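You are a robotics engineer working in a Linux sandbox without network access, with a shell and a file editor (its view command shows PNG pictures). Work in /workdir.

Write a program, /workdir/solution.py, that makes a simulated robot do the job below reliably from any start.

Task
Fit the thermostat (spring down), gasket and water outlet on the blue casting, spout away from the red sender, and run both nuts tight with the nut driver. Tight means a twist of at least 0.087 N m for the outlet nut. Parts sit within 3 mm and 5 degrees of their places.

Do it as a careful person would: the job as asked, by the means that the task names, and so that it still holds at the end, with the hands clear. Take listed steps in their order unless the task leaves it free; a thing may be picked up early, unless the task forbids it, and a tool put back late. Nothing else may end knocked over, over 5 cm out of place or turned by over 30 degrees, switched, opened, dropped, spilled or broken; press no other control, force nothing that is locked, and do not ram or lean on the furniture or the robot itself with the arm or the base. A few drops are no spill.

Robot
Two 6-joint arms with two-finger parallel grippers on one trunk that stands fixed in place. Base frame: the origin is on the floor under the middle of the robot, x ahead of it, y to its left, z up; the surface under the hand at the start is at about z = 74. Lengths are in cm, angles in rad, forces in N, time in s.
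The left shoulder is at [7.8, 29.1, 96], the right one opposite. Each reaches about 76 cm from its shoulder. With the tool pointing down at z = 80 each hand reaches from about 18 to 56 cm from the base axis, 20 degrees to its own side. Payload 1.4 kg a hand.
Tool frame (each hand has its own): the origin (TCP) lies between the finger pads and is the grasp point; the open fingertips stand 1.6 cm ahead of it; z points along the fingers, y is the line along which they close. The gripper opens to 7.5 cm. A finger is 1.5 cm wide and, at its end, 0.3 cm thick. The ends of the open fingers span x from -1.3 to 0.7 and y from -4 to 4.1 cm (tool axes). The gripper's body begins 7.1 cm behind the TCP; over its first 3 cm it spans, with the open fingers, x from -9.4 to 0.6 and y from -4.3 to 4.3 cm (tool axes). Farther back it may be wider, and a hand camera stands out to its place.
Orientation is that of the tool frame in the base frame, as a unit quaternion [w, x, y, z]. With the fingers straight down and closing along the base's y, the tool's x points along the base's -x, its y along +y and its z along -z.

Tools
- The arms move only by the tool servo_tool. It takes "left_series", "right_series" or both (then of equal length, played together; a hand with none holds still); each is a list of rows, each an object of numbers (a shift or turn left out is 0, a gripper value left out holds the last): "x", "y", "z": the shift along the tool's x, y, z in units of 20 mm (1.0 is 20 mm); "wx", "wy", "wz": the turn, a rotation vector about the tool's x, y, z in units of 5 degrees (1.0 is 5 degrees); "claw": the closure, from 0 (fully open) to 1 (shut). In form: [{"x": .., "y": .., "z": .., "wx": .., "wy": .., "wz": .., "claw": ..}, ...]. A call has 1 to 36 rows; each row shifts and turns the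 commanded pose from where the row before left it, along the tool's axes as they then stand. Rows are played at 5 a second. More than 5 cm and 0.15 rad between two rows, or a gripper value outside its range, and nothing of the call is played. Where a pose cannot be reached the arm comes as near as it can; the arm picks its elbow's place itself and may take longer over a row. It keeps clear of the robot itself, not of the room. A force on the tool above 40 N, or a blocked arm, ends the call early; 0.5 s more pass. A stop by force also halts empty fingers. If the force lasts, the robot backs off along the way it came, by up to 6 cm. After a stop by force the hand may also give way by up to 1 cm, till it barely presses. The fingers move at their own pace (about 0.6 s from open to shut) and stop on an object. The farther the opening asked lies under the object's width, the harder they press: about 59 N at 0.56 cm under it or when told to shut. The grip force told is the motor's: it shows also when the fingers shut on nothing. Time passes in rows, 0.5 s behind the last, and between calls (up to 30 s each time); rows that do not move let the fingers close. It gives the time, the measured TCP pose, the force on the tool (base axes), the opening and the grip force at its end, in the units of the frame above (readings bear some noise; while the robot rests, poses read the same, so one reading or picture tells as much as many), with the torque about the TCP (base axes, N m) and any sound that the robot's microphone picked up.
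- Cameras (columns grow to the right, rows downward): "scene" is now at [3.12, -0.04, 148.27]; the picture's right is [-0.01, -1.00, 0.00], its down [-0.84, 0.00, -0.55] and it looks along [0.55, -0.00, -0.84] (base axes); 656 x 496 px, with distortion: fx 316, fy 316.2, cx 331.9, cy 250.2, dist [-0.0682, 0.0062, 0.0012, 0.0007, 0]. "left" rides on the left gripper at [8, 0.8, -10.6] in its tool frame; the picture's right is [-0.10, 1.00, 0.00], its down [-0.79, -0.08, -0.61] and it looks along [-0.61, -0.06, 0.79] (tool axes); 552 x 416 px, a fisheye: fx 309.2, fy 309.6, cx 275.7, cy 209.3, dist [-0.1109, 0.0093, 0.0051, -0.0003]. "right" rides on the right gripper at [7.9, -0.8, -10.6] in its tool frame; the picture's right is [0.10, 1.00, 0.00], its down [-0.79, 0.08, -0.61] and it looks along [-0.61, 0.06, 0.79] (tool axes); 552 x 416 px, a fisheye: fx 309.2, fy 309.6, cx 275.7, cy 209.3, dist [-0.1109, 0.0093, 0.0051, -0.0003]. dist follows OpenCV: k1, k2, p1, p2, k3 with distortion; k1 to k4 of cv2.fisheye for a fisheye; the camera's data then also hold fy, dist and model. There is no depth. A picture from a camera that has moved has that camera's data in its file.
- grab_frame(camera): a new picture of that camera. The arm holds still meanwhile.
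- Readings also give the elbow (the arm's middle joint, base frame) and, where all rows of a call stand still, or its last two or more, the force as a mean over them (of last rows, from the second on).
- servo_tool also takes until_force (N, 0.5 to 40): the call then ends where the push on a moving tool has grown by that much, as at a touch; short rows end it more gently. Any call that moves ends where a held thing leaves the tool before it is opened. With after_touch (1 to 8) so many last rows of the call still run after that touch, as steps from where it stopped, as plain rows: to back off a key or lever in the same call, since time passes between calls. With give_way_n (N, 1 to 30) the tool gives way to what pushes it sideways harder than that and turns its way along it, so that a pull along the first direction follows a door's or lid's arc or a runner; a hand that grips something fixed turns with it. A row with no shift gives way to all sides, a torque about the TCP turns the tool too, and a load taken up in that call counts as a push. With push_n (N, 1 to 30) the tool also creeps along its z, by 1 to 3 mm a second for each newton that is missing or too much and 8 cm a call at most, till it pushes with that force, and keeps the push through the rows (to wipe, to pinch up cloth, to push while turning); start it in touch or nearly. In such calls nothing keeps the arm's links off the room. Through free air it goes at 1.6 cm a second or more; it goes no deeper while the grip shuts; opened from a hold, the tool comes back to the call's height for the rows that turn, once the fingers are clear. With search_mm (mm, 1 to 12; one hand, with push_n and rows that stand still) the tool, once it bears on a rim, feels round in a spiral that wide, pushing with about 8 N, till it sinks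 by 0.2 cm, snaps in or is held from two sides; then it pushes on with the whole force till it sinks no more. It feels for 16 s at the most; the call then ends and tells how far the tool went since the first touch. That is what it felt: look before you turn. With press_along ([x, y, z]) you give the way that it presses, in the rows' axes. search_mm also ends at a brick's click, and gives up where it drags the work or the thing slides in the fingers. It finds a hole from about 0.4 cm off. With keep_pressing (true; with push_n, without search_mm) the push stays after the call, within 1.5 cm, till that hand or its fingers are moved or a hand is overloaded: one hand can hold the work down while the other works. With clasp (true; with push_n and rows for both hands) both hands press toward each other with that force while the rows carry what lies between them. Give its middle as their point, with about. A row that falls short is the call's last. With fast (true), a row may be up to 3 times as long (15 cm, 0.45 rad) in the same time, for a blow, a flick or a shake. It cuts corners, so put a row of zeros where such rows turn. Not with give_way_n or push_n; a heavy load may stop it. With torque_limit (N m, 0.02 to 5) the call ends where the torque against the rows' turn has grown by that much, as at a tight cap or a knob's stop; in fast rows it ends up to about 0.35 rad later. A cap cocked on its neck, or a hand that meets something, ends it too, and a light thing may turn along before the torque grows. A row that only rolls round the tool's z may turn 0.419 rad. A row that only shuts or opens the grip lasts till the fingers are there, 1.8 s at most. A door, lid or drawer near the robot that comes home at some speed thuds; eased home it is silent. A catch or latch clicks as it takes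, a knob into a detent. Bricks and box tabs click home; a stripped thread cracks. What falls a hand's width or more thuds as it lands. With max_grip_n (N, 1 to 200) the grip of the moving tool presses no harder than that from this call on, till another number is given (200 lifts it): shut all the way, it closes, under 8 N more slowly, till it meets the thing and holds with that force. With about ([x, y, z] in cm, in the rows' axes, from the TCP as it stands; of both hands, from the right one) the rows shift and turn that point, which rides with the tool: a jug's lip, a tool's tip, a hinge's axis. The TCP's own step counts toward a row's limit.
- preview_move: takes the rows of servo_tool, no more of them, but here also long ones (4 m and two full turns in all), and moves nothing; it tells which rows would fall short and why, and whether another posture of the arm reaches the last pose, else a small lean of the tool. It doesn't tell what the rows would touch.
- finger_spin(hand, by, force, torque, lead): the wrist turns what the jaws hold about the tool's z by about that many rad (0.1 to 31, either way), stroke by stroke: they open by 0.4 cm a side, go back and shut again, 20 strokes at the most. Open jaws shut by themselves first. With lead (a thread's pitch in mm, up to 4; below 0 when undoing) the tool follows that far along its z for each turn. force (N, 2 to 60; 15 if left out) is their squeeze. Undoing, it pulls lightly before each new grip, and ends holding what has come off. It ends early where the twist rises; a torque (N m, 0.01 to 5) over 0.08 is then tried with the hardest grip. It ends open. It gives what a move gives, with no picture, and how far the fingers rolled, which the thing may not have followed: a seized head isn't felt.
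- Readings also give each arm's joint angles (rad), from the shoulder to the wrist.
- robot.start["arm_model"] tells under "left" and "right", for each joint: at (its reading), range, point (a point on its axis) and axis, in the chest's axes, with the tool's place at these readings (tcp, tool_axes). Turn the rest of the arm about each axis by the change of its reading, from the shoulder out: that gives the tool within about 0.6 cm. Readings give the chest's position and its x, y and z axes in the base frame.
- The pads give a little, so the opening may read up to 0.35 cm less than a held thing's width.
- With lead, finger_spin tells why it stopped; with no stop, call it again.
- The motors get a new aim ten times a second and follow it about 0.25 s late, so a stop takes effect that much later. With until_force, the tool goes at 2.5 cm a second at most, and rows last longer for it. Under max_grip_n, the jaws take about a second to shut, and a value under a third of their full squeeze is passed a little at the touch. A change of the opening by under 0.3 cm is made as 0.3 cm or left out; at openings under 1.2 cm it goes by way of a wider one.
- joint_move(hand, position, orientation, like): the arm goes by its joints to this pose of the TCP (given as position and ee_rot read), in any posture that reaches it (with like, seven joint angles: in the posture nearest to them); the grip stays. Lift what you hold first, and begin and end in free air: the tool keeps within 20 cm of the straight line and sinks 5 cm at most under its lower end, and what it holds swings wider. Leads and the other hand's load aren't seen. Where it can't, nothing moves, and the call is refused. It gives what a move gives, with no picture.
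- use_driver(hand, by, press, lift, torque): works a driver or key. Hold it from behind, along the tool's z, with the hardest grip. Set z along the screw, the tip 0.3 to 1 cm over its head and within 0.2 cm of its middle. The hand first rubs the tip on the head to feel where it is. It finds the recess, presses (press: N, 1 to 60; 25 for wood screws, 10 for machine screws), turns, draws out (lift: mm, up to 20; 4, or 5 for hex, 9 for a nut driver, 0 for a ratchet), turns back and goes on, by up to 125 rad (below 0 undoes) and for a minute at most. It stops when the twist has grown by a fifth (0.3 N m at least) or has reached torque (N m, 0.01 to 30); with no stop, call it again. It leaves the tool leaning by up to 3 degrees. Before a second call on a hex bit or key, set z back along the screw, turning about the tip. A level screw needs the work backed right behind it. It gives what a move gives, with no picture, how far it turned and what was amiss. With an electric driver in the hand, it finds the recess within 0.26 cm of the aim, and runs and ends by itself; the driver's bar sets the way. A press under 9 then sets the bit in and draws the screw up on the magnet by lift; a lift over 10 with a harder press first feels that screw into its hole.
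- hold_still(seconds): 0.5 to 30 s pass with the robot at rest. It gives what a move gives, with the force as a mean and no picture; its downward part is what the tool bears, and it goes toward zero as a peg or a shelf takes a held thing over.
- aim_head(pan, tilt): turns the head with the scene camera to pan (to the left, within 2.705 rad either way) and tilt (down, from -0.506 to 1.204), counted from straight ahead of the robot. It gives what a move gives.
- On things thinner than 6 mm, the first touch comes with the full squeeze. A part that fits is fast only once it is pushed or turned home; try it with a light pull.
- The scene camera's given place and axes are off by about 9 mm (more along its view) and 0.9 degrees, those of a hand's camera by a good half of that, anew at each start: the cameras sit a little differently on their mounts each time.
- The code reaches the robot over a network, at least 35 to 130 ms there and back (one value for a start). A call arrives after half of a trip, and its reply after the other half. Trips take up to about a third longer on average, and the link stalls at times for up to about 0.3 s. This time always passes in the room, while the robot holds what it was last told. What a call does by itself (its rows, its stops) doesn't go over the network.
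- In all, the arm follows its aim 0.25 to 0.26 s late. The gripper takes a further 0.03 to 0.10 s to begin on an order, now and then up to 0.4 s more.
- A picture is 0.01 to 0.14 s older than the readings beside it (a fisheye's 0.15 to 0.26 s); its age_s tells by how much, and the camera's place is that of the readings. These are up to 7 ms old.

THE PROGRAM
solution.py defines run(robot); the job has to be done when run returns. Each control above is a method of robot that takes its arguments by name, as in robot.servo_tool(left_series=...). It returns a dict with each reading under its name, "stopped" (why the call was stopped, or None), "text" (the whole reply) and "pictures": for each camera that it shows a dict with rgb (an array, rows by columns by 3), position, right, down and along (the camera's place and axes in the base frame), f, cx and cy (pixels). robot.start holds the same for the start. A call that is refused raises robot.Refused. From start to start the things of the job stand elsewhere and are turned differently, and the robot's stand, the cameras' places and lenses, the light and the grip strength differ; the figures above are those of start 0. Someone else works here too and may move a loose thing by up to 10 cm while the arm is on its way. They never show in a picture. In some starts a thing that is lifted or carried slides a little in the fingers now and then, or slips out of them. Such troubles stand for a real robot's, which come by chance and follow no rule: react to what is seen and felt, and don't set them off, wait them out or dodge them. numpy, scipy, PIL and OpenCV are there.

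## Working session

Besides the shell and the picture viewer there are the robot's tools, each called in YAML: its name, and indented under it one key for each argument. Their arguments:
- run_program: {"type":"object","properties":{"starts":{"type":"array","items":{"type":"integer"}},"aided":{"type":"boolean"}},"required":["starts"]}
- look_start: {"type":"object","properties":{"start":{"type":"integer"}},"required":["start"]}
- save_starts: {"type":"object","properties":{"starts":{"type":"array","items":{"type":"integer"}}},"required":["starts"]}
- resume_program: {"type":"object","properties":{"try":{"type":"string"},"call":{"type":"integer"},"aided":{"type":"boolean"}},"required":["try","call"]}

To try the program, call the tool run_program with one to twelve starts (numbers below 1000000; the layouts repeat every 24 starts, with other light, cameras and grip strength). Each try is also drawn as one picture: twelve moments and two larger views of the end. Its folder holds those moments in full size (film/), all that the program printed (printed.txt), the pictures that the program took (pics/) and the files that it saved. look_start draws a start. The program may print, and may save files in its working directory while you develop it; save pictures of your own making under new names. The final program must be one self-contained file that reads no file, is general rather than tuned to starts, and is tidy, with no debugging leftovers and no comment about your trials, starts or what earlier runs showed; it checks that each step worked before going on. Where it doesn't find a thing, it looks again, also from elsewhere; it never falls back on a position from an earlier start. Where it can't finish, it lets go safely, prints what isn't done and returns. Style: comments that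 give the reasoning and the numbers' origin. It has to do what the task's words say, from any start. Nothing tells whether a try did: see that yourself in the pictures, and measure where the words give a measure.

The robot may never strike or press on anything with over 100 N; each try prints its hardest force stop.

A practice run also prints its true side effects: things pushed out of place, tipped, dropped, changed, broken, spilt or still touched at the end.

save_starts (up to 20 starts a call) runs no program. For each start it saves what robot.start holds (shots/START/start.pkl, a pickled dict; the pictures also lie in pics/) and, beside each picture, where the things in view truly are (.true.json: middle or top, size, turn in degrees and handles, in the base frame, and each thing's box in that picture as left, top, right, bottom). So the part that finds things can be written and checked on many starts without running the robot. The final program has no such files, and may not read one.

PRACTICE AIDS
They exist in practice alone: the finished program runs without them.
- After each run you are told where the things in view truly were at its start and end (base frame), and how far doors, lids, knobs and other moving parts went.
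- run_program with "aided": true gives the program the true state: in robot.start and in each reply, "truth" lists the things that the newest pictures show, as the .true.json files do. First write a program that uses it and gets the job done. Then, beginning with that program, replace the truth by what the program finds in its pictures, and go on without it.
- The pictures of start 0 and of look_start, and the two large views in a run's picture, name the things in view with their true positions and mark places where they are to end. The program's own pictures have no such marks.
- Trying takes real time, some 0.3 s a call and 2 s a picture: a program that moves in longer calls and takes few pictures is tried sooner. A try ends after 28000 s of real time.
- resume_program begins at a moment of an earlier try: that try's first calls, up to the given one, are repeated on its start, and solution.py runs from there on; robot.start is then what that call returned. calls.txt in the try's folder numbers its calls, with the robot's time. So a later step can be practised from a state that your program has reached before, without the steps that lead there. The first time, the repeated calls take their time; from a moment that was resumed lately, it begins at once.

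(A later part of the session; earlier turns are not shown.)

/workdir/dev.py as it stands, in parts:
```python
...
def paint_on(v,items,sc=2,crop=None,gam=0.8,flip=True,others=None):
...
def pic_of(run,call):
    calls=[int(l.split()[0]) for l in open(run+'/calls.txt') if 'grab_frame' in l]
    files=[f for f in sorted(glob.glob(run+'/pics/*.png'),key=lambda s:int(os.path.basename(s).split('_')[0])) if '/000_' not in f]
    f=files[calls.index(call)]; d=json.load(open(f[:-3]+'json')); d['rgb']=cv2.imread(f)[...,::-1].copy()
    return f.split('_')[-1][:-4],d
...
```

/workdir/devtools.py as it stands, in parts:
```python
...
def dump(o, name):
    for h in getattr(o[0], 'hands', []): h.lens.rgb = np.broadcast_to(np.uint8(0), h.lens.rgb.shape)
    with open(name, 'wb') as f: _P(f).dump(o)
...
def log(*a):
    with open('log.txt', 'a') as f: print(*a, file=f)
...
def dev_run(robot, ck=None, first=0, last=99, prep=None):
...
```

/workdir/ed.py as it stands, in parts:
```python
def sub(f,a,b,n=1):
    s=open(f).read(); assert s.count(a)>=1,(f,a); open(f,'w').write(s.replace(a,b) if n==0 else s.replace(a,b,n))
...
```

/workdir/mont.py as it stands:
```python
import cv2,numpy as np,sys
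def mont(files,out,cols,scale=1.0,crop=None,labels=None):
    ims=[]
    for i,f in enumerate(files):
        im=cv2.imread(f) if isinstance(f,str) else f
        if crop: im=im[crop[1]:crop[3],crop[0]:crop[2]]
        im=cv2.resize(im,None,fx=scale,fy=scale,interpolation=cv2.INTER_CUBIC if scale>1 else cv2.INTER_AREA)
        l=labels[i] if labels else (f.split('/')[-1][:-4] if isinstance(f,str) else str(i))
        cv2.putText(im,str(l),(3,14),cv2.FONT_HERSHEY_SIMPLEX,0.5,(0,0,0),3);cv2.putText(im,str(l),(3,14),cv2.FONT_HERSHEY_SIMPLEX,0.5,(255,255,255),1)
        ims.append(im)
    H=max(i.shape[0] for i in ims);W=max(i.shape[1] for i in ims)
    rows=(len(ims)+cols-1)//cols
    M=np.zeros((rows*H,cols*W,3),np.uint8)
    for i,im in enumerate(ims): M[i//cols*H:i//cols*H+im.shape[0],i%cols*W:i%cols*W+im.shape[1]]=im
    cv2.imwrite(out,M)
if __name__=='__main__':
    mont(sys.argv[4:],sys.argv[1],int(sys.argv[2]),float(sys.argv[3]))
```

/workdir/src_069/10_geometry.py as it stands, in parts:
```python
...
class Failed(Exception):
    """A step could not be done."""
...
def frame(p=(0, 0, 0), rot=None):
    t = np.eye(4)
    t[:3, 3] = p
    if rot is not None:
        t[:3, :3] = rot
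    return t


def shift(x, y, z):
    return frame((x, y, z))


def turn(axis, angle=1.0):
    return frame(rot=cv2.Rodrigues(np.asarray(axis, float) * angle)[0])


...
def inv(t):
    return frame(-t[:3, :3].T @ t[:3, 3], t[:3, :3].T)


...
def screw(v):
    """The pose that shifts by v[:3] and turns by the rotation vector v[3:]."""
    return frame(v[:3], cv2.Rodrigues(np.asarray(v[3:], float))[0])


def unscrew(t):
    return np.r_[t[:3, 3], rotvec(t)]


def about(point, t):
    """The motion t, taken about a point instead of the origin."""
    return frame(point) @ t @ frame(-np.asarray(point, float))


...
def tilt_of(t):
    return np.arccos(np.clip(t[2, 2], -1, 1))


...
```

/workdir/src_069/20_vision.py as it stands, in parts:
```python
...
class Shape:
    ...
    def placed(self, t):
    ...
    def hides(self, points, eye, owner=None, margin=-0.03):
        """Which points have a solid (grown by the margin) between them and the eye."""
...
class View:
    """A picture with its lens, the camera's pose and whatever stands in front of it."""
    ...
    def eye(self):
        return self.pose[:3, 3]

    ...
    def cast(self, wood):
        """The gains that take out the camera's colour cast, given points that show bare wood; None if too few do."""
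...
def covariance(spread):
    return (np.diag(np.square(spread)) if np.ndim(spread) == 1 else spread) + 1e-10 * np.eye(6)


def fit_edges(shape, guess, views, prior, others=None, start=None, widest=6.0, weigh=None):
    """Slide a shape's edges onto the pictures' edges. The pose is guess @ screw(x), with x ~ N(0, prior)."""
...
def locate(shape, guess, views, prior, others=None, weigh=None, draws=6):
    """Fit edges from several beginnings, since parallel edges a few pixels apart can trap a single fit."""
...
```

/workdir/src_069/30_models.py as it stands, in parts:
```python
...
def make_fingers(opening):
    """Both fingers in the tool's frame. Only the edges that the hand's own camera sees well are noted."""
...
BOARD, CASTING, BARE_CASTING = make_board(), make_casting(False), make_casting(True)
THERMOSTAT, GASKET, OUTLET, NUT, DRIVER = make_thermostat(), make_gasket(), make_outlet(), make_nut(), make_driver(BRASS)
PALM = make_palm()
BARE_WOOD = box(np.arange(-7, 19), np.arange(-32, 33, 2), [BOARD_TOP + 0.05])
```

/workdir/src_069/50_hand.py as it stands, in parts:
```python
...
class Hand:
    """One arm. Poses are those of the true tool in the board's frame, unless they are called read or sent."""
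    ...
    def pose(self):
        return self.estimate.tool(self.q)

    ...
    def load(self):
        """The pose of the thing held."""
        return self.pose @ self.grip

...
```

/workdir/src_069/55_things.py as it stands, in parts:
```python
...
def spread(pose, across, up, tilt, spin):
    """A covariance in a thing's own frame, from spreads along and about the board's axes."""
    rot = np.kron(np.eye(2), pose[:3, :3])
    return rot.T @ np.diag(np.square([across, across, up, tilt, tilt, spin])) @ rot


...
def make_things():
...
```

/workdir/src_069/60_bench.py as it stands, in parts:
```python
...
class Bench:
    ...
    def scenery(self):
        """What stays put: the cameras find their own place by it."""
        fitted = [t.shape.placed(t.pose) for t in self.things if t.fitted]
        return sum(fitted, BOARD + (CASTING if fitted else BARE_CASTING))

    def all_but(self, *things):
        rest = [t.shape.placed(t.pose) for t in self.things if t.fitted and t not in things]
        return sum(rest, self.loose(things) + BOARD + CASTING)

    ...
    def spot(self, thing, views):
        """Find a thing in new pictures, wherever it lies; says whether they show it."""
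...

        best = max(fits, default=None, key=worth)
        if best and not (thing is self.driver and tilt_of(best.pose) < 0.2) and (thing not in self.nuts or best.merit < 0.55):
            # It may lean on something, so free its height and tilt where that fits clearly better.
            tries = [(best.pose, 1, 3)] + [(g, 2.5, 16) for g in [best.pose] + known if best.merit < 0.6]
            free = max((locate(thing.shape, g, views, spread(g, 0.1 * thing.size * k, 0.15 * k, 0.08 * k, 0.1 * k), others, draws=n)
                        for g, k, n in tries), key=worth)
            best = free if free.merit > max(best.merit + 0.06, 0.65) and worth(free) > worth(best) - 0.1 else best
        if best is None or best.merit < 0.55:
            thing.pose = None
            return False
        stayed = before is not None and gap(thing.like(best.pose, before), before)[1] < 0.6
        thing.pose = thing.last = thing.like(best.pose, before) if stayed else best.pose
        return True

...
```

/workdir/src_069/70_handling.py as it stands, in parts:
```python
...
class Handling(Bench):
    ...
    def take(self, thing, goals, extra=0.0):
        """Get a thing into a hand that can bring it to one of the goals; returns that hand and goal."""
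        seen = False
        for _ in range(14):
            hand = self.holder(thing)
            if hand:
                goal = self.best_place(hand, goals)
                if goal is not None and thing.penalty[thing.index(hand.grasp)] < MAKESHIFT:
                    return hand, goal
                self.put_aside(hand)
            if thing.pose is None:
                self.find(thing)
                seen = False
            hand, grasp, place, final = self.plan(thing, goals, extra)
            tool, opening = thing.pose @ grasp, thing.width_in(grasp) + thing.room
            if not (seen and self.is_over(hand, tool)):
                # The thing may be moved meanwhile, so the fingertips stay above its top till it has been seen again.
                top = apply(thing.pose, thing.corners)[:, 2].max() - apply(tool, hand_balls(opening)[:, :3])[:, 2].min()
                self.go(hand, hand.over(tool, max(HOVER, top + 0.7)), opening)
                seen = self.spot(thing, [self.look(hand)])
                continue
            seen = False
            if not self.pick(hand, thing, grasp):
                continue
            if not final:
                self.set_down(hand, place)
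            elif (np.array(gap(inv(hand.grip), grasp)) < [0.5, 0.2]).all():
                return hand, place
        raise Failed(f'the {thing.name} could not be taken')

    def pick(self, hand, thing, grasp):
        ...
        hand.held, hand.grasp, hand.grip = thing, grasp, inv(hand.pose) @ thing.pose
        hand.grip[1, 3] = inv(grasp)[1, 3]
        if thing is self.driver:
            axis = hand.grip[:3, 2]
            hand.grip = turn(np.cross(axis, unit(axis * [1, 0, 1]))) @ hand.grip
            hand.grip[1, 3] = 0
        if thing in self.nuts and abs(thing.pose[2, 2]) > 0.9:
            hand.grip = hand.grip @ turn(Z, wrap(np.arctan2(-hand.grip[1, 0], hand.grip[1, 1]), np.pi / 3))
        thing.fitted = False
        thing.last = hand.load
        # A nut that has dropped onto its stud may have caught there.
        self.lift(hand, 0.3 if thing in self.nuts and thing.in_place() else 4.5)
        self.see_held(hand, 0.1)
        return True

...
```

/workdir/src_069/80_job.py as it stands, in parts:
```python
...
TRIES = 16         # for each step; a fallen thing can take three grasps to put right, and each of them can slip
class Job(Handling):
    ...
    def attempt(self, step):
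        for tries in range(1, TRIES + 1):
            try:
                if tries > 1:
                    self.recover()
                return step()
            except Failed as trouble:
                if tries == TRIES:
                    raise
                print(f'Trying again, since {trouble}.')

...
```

View /workdir/runs/069_start146/film.png

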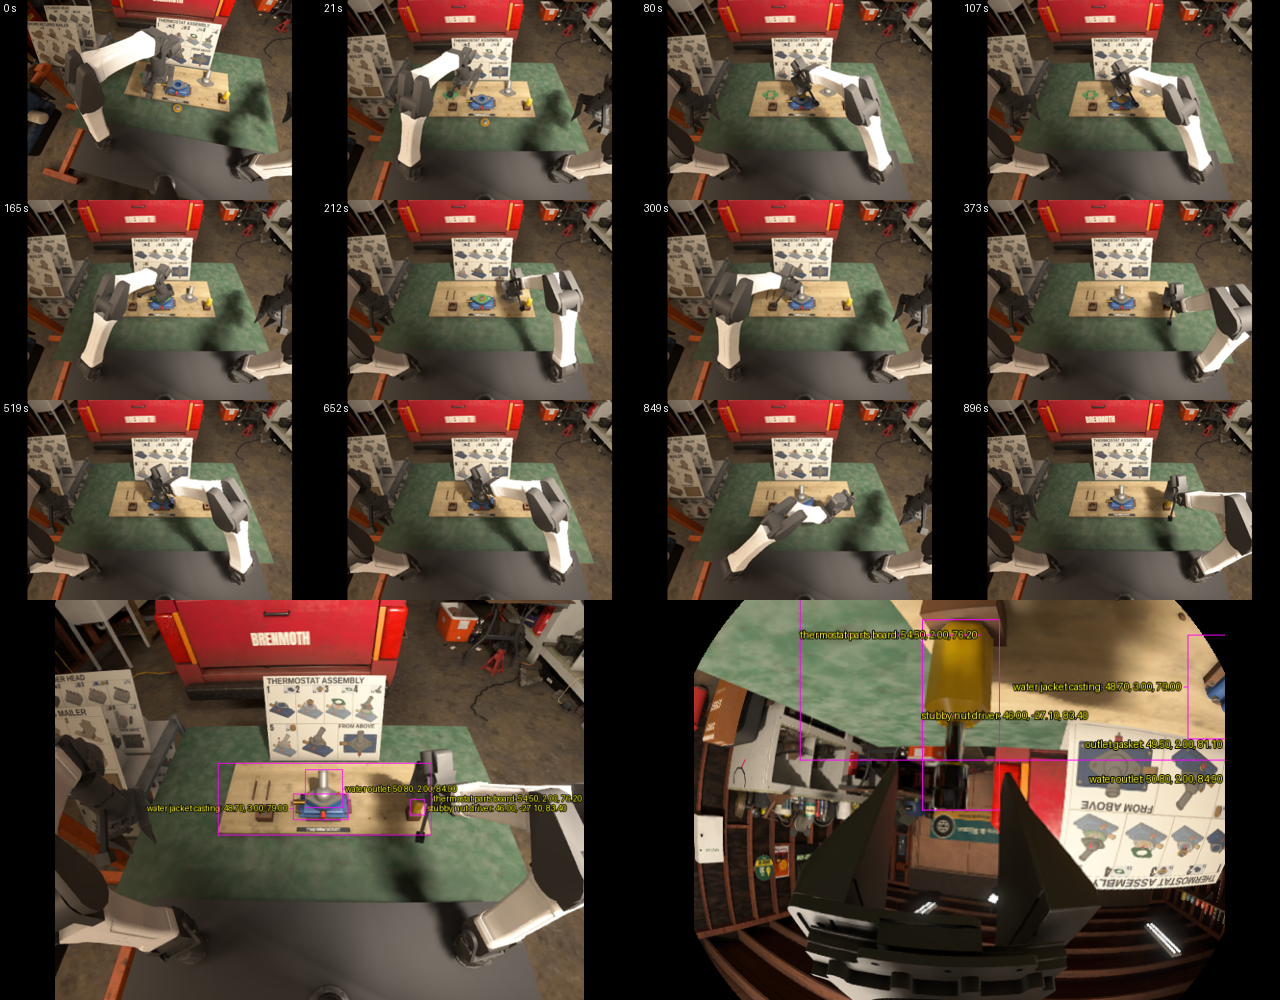

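```bash
cd /workdir; cat > t_v3.py <<'EOF'
import sys,glob,os,cv2
from mont import mont
R='runs/'+sys.argv[1]; a,b=int(sys.argv[2]),int(sys.argv[3])
calls=[(int(l.split()[0]),float(l.split()[1])) for l in open(R+'/calls.txt') if 'grab_frame' in l]
files=[f for f in sorted(glob.glob(R+'/pics/*.png'),key=lambda s:int(os.path.basename(s).split('_')[0])) if '/000_' not in f]
sel=[(c,f) for c,f in zip(calls,files) if a<=c[0]<=b]
print([c[0] for c in calls])
mont([cv2.imread(f)[::-1,::-1][60:416,60:500].copy() for c,f in sel],'m.png',5,0.8,labels=['%d %s'%(c[0],f.split('_')[-1][0]) for c,f in sel])
EOF
python t_v3.py 069_start146 225 336; grep -n "def make_driver" -A22 src/30_models.py
```

```text
[4, 6, 8, 10, 13, 15, 17, 19, 21, 29, 31, 33, 37, 42, 46, 49, 51, 59, 61, 63, 68, 73, 76, 78, 80, 82, 84, 92, 94, 96, 101, 105, 108, 110, 118, 120, 122, 127, 132, 135, 137, 145, 147, 149, 154, 159, 161, 163, 173, 175, 177, 182, 271, 279, 281, 283, 285, 291, 293, 295, 302, 305, 307, 315, 318, 320, 326, 328, 332, 336]
100:def make_driver(paint):
101-    """The origin is in the mouth of the socket. The socket's flats and the handle's best grip face along y."""
102-    s = Shape(0.12).solid(lathe([(0.77, 0), (0.77, 0.77)]), ANY, True)      # up to its dark groove
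103-    s.solid(lathe([(0.77, 0.85), (0.77, 1.86)]), ANY, True).solid(lathe([(0.76, 1.86), (0.43, 2.25)]), ANY)
104-    s.solid(lathe([(0.43, 2.0), (0.43, 4.1)], 12), ANY)
105-    return s.solid(lathe([(0.87, 3.98), (1.64, 4.74), (1.64, 9.23), (1.22, 9.83)], 6, np.pi / 6), paint)
106-
107-
108-# A finger is a wedge with a flat front at x = 0.72: its thickness and its rear edge along the tool's z.
109-FINGER_Z = np.array([1.6, 0.6, -0.4, -1.4, -2.4, -3.4, -4.4, -5.4, -6.2])
110-FINGER_THICK = np.array([0.28, 0.4, 0.56, 0.75, 1.16, 1.57, 1.99, 2.4, 2.49])
111-FINGER_BACK = np.array([-0.75, -1.43, -2.23, -2.86, -3.5, -4.17, -4.88, -6.1, -8.0])
112-
113-
114-def make_fingers(opening):
115-    """Both fingers in the tool's frame. Only the edges that the hand's own camera sees well are noted."""
116-    s = Shape(0.1)
117-    for side in (-1, 1):
118-        outer = np.c_[np.full(9, 0.72), side * (opening / 2 + FINGER_THICK), FINGER_Z]
119-        inner = np.c_[np.full(9, 0.72), np.full(9, side * (opening / 2 + 0.08)), FINGER_Z]
120-        rear = np.c_[FINGER_BACK, inner[:, 1], FINGER_Z]
121-        for part in (slice(0, 4), slice(3, 9)):
122-            s.solid(np.vstack([outer[part], inner[part], rear[part], rear[part] + side * 0.2 * Y]))
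```

View /workdir/m.png

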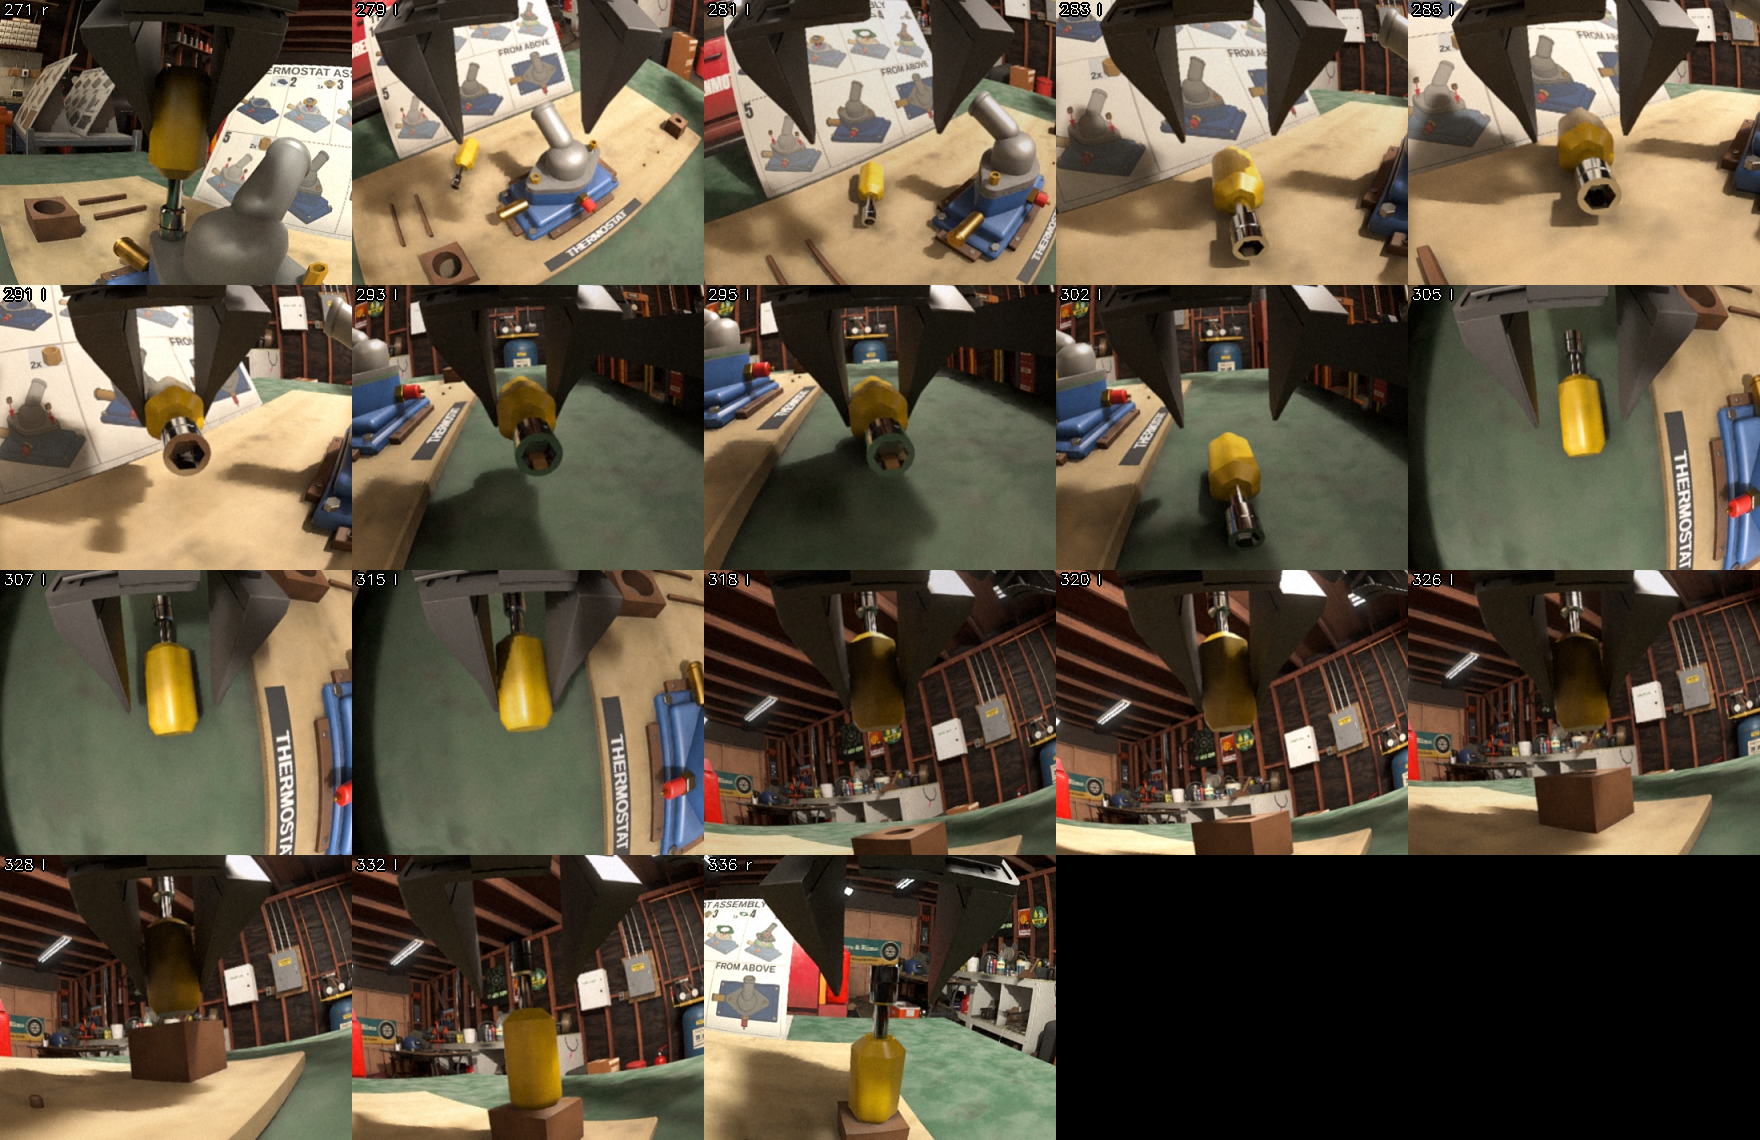

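```bash
cd /workdir; cat > t_d.py <<'EOF'
from dev import *
class Bk(Bench):
    def __init__(s):
        s.things=make_things(); s.hands=[]; s.thermostat,s.gasket,s.outlet,s.driver,*s.nuts=s.things
        for t in s.things:
            if t is not s.driver: t.pose,t.fitted=t.goal,True
def view_of(b,run,call,origin,opening):
    side,d=pic_of(run,call); v=View(d)
    st=json.load(open(f'{run}/pics/000_{side}.json'))
    mount=frame([8,0.8 if side=='left' else -0.8,-10.6],Rotation.from_matrix(np.c_[[-.1 if side=='left' else .1,1,0],[-.79,-.08 if side=='left' else .08,-.61],[-.61,-.06 if side=='left' else .06,.79]]).as_matrix())
    v.screen=(make_fingers(opening)+PALM).placed(inv(mount))
    v.pose=shift(*-np.array(origin))@v.told
    c=v.cast(BARE_WOOD[~CASTING.hides(BARE_WOOD,v.eye)])
    tip=(v.pose@inv(mount))[:3,3]
    rates=np.stack([unscrew(frame(tip)@screw(1e-4*d)@frame(-tip))*1e4 for d in np.eye(6)],1)
    f=locate(b.scenery(),np.eye(4),[v],rates@covariance([.5]*3+[.05]*3)@rates.T,draws=30)
    v.pose=inv(f.pose)@v.pose; v.fit=f
    return v
if __name__=='__main__':
    b=Bk(); run='runs/069_start146'; vs={}
    for call,op in ((279,7.5),(281,7.5),(283,5.15),(285,5.15),(302,5.0),(305,5.15),(307,5.15)):
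        vs[call]=view_of(b,run,call,(49.5,2.0,81.0),op); print(call,vs[call].fit.share,vs[call].fit.count)
    pickle.dump({k:v.__dict__ for k,v in vs.items()},open('d146.pkl','wb')) if 0 else None
    ims=[]
    flip=about([0,0,6.95],turn(Y,np.pi))
    for call,v in vs.items():
        b.driver.pose=None if call==279 else b.driver.pose
        if call==279: b.driver.last=shift(0,4.6,3)
        ok=b.spot(b.driver,[v]); p=b.driver.pose
        if ok:
            o=b.all_but(b.driver)
            r=[fit_edges(DRIVER,g,[v],spread(g,.3,.04,.01,.1),o,widest=4) for g in (p,p@flip)]
            print(call,p[:3,3],p[:3,2],[(round(f.merit,2),round(f.share,2),f.count) for f in r])
            ims.append(paint_on(v,[(DRIVER,p),(b.scenery(),np.eye(4))],sc=1))
        else: print(call,'none'); ims.append(paint_on(v,[(b.scenery(),np.eye(4))],sc=1))
    mont(ims,'m.png',4,0.9,labels=[str(k) for k in vs])
EOF
python t_d.py
```

```text
279 0.8109227039254615 934
281 0.8095562309005403 716
283 0.7522661327723348 330
285 0.7315560281535654 246
302 0.7391220683699301 496
305 0.809229331615495 525
307 0.7718991672751964 460
279 [18.86  4.46 -3.86] [-0.78  0.62 -0.  ] [(np.float64(0.8), np.float64(0.8), 56), (np.float64(0.76), np.float64(0.76), 70)]
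281 [18.88  4.42 -3.87] [-0.77  0.64  0.  ] [(np.float64(0.79), np.float64(0.79), 68), (np.float64(0.82), np.float64(0.82), 100)]
283 [ 8.07 13.44 -3.91] [ 0.78 -0.63 -0.01] [(np.float64(0.78), np.float64(0.78), 157), (np.float64(0.66), np.float64(0.66), 106)]
285 [ 8.2  13.36 -3.98] [ 0.77 -0.64 -0.01] [(np.float64(0.66), np.float64(0.66), 140), (np.float64(0.57), np.float64(0.57), 83)]
302 none
305 [-16.17  15.9   -5.56] [ 0.02 -1.   -0.01] [(np.float64(0.84), np.float64(0.84), 152), (np.float64(0.6), np.float64(0.6), 155)]
307 [-16.3   15.82  -5.23] [ 0.01 -1.    0.  ] [(np.float64(0.9), np.float64(0.9), 161), (np.float64(0.57), np.float64(0.57), 175)]
```

View /workdir/m.png

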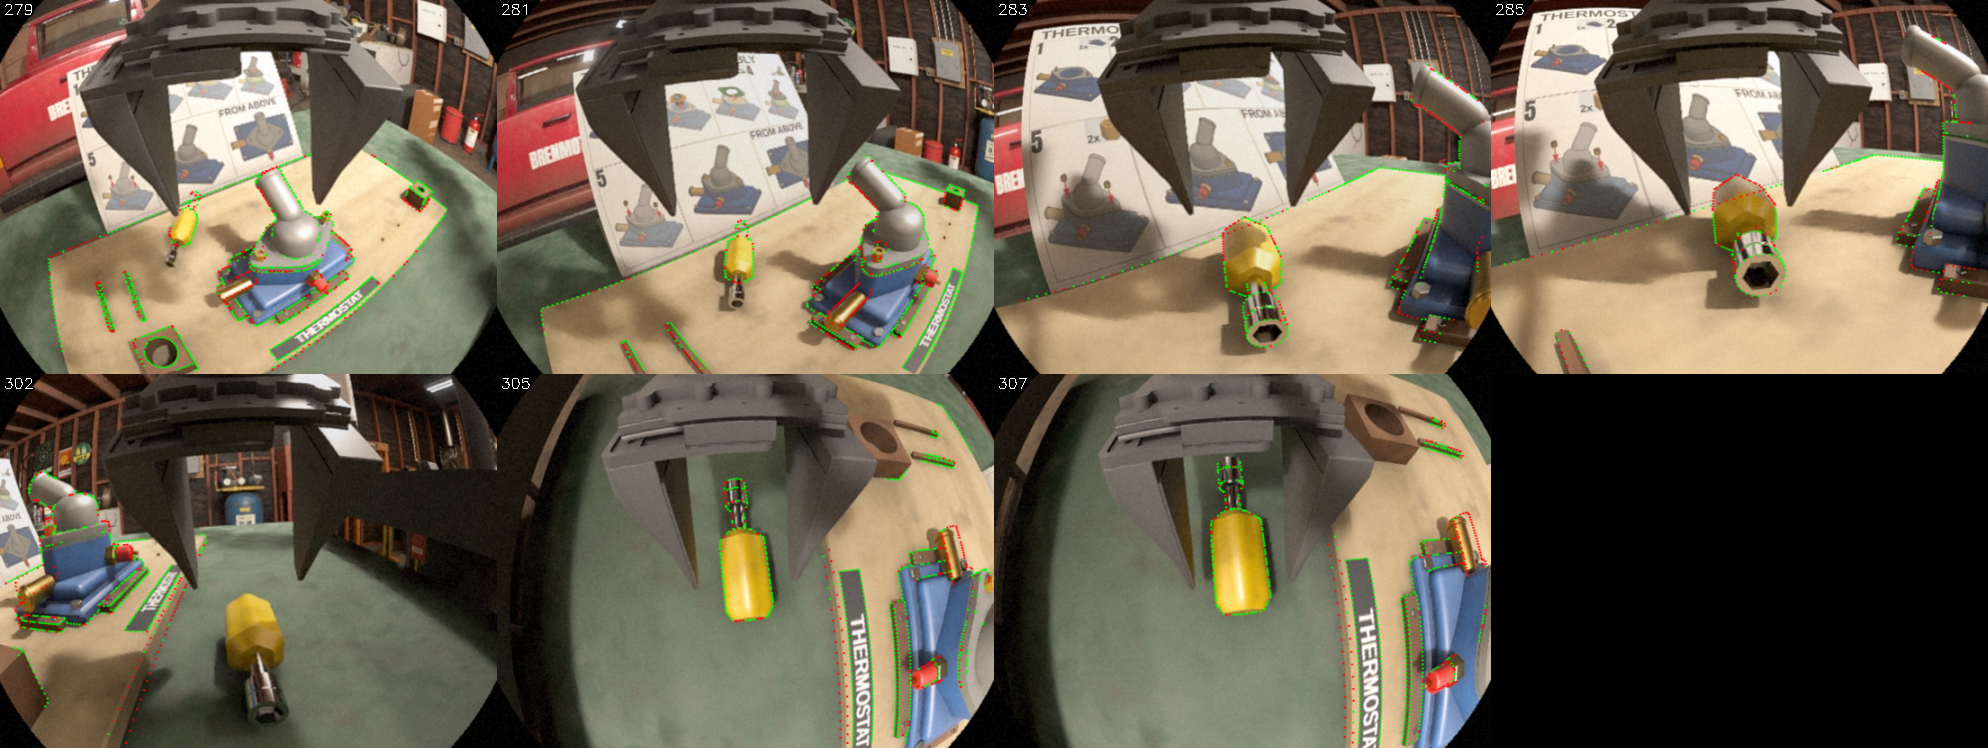

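```bash
cd /workdir; python - <<'EOF'
from ed import *
sub(B,"""        if best is None or best.merit < 0.55:
            thing.pose = None
""","""        if best and thing is self.driver and tilt_of(best.pose) > 0.5:
            # Its handle looks the same end for end. Only the socket tells, and that may be hidden, so the edges met
            # beyond chance are counted here, rather than their share.
            ends = [best.pose, best.pose @ about(thing.middle, turn(Y, np.pi))]
            best = max((locate(thing.shape, g, views, spread(g, 0.3, 0.1, 0.02, 0.05), others, draws=3) for g in ends),
                       key=lambda fit: (fit.share - 0.5) * fit.count)
        if best is None or best.merit < 0.55:
            thing.pose = None
""")
sub(G,"""        seen = False
        for _ in range(14):""","""        seen = thing.fitted = False
        for _ in range(14):""")
sub(G,"""        thing.fitted = False
        thing.last = hand.load""","""        thing.last = hand.load""")
sub(J,"""            except Failed as trouble:
                if tries == TRIES:
                    raise
""","""            except Exception as trouble:      # also a sum upset by a bad picture: the hands must not just stop
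                if tries == TRIES:
                    raise Failed(trouble) from trouble
""")
EOF
grep -n "def about" -A4 src/10_geometry.py; grep -n "def tilt_of" -A4 src/10_geometry.py; grep -n "def dev_run" -A45 devtools.py
cat > t_d2.py <<'EOF'
from t_d import *
b=Bk(); run='runs/069_start146'; vs={}
flip=about([0,0,6.95],turn(Y,np.pi))
for call,op in ((279,7.5),(281,7.5),(283,5.15),(285,5.15),(305,5.15),(307,5.15)):
    v=view_of(b,run,call,(49.5,2.0,81.0),op)
    b.driver.pose=None; b.driver.last=shift(0,4.6,3)
    ok=b.spot(b.driver,[v]); p=b.driver.pose
    out=[(p[:3,3],p[:3,2]) if ok else None]
    if ok:
        b.driver.pose=p@flip
        ok=b.spot(b.driver,[v]); p=b.driver.pose
        out.append((p[:3,3],p[:3,2]) if ok else None)
    print(call,out)
EOF
python t_d2.py
```

```text
62:def about(point, t):
63-    """The motion t, taken about a point instead of the origin."""
64-    return frame(point) @ t @ frame(-np.asarray(point, float))
65-
66-
84:def tilt_of(t):
85-    return np.arccos(np.clip(t[2, 2], -1, 1))
86-
87-
88-DOWN = np.diag([-1.0, 1.0, -1.0, 1.0])
129:def dev_run(robot, ck=None, first=0, last=99, prep=None):
130-    robot = Spy(robot); instrument(); t0 = time.time()
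131-    if ck: job = resume(robot, ck)
132-    else:
133-        job = Job(robot); job.find_board()
134-        g = [t for t in robot.truth or [] if 'gasket' in t['name']]
135-        robot.origin = np.r_[np.array(g[0]['centre'][:2]) - [6.5, 22], 81] if g else None
136-        job.survey()
137-    name = ''
138-    try:
139-        if prep: prep(job)
140-        for i, (name, step) in list(enumerate(job.steps()[1:]))[first:last]:
141-            checkpoint(job, str(i)); log('==', i, name, 'call', robot.calls, 't=%.0f' % robot.t, 'real %.0f' % (time.time() - t0))
142-            job.attempt(step)
143-        checkpoint(job, 'end')
144-        for h in job.hands * (last > 8): job.park(h)
145-        print('DONE')
146-    except Exception as e:
147-        log(traceback.format_exc()); print('FAILED', name, repr(e))
148-    log('real %.0f cpu %.0f' % (time.time() - t0, time.process_time()), {k: round(v) for k, v in _last.items() if k.startswith('cpu')})
149-    return job
279 [(array([ 7.71, 12.84, -3.92]), array([ 0.81, -0.58, -0.01])), (array([ 7.75, 12.82, -3.96]), array([ 0.81, -0.58, -0.01]))]
281 [(array([ 8.19, 13.32, -3.85]), array([ 0.77, -0.63, -0.01])), (array([ 8.14, 13.37, -3.77]), array([ 0.77, -0.64, -0.02]))]
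283 [(array([ 8.12, 13.39, -3.97]), array([ 0.78, -0.63, -0.01])), (array([ 8.12, 13.39, -3.97]), array([ 0.78, -0.63, -0.01]))]
285 [(array([ 8.32, 13.2 , -4.16]), array([ 0.78, -0.63,  0.01])), (array([ 8.29, 13.27, -4.06]), array([ 0.77, -0.63, -0.  ]))]
305 [(array([-16.15,  15.91,  -5.6 ]), array([ 0.01, -1.  , -0.01])), (array([-16.15,  15.91,  -5.59]), array([ 0.01, -1.  , -0.01]))]
307 [(array([-16.3 ,  15.78,  -5.16]), array([ 0.02, -1.  ,  0.01])), (array([-16.3 ,  15.77,  -5.11]), array([ 0.02, -1.  ,  0.  ]))]
```

```bash
cd /workdir; cp x.py x_plain.py; cat x.py; cat b.sh; cat > x_drop.py <<'EOF'
def run(robot):
    dice = np.random.default_rng(int(robot.start['pictures']['scene']['rgb'].astype(int).sum()) % 100000)
    play = Hand.play
    state = dict(n=0)
    def slippy(self, sent, openings=None, **o):
        if (self.held is not None and self.held.name == 'nut driver' and state['n'] < 2 and openings is None and tilt_of(self.load) < 0.5
                and self.load[2, 3] > (2.3 if abs(self.load[1, 3]) < 12 else -2.0) and dice.random() < 0.25):
            state['n'] += 1
            play(self, sent[:dice.integers(1, len(sent) + 1)], **o)
            log('TESTDROP at', self.load[:3, 3].round(1))
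            play(self, [self.sent] * 5, self.opening + 2.0)
            play(self, [self.sent] * 5, 0)
            raise Failed('the test let the driver go')
        return play(self, sent, openings, **o)
    Hand.play = slippy
    dev_run(robot)
EOF
./b.sh x_drop.py; python -c "import solution"
```

```text
def run(robot):
    dev_run(robot)
#!/bin/sh
cd /workdir; cat src/[0-8]*.py devtools.py "$@" > solution.py; python -c "import ast;ast.parse(open('/workdir/solution.py').read())"
```

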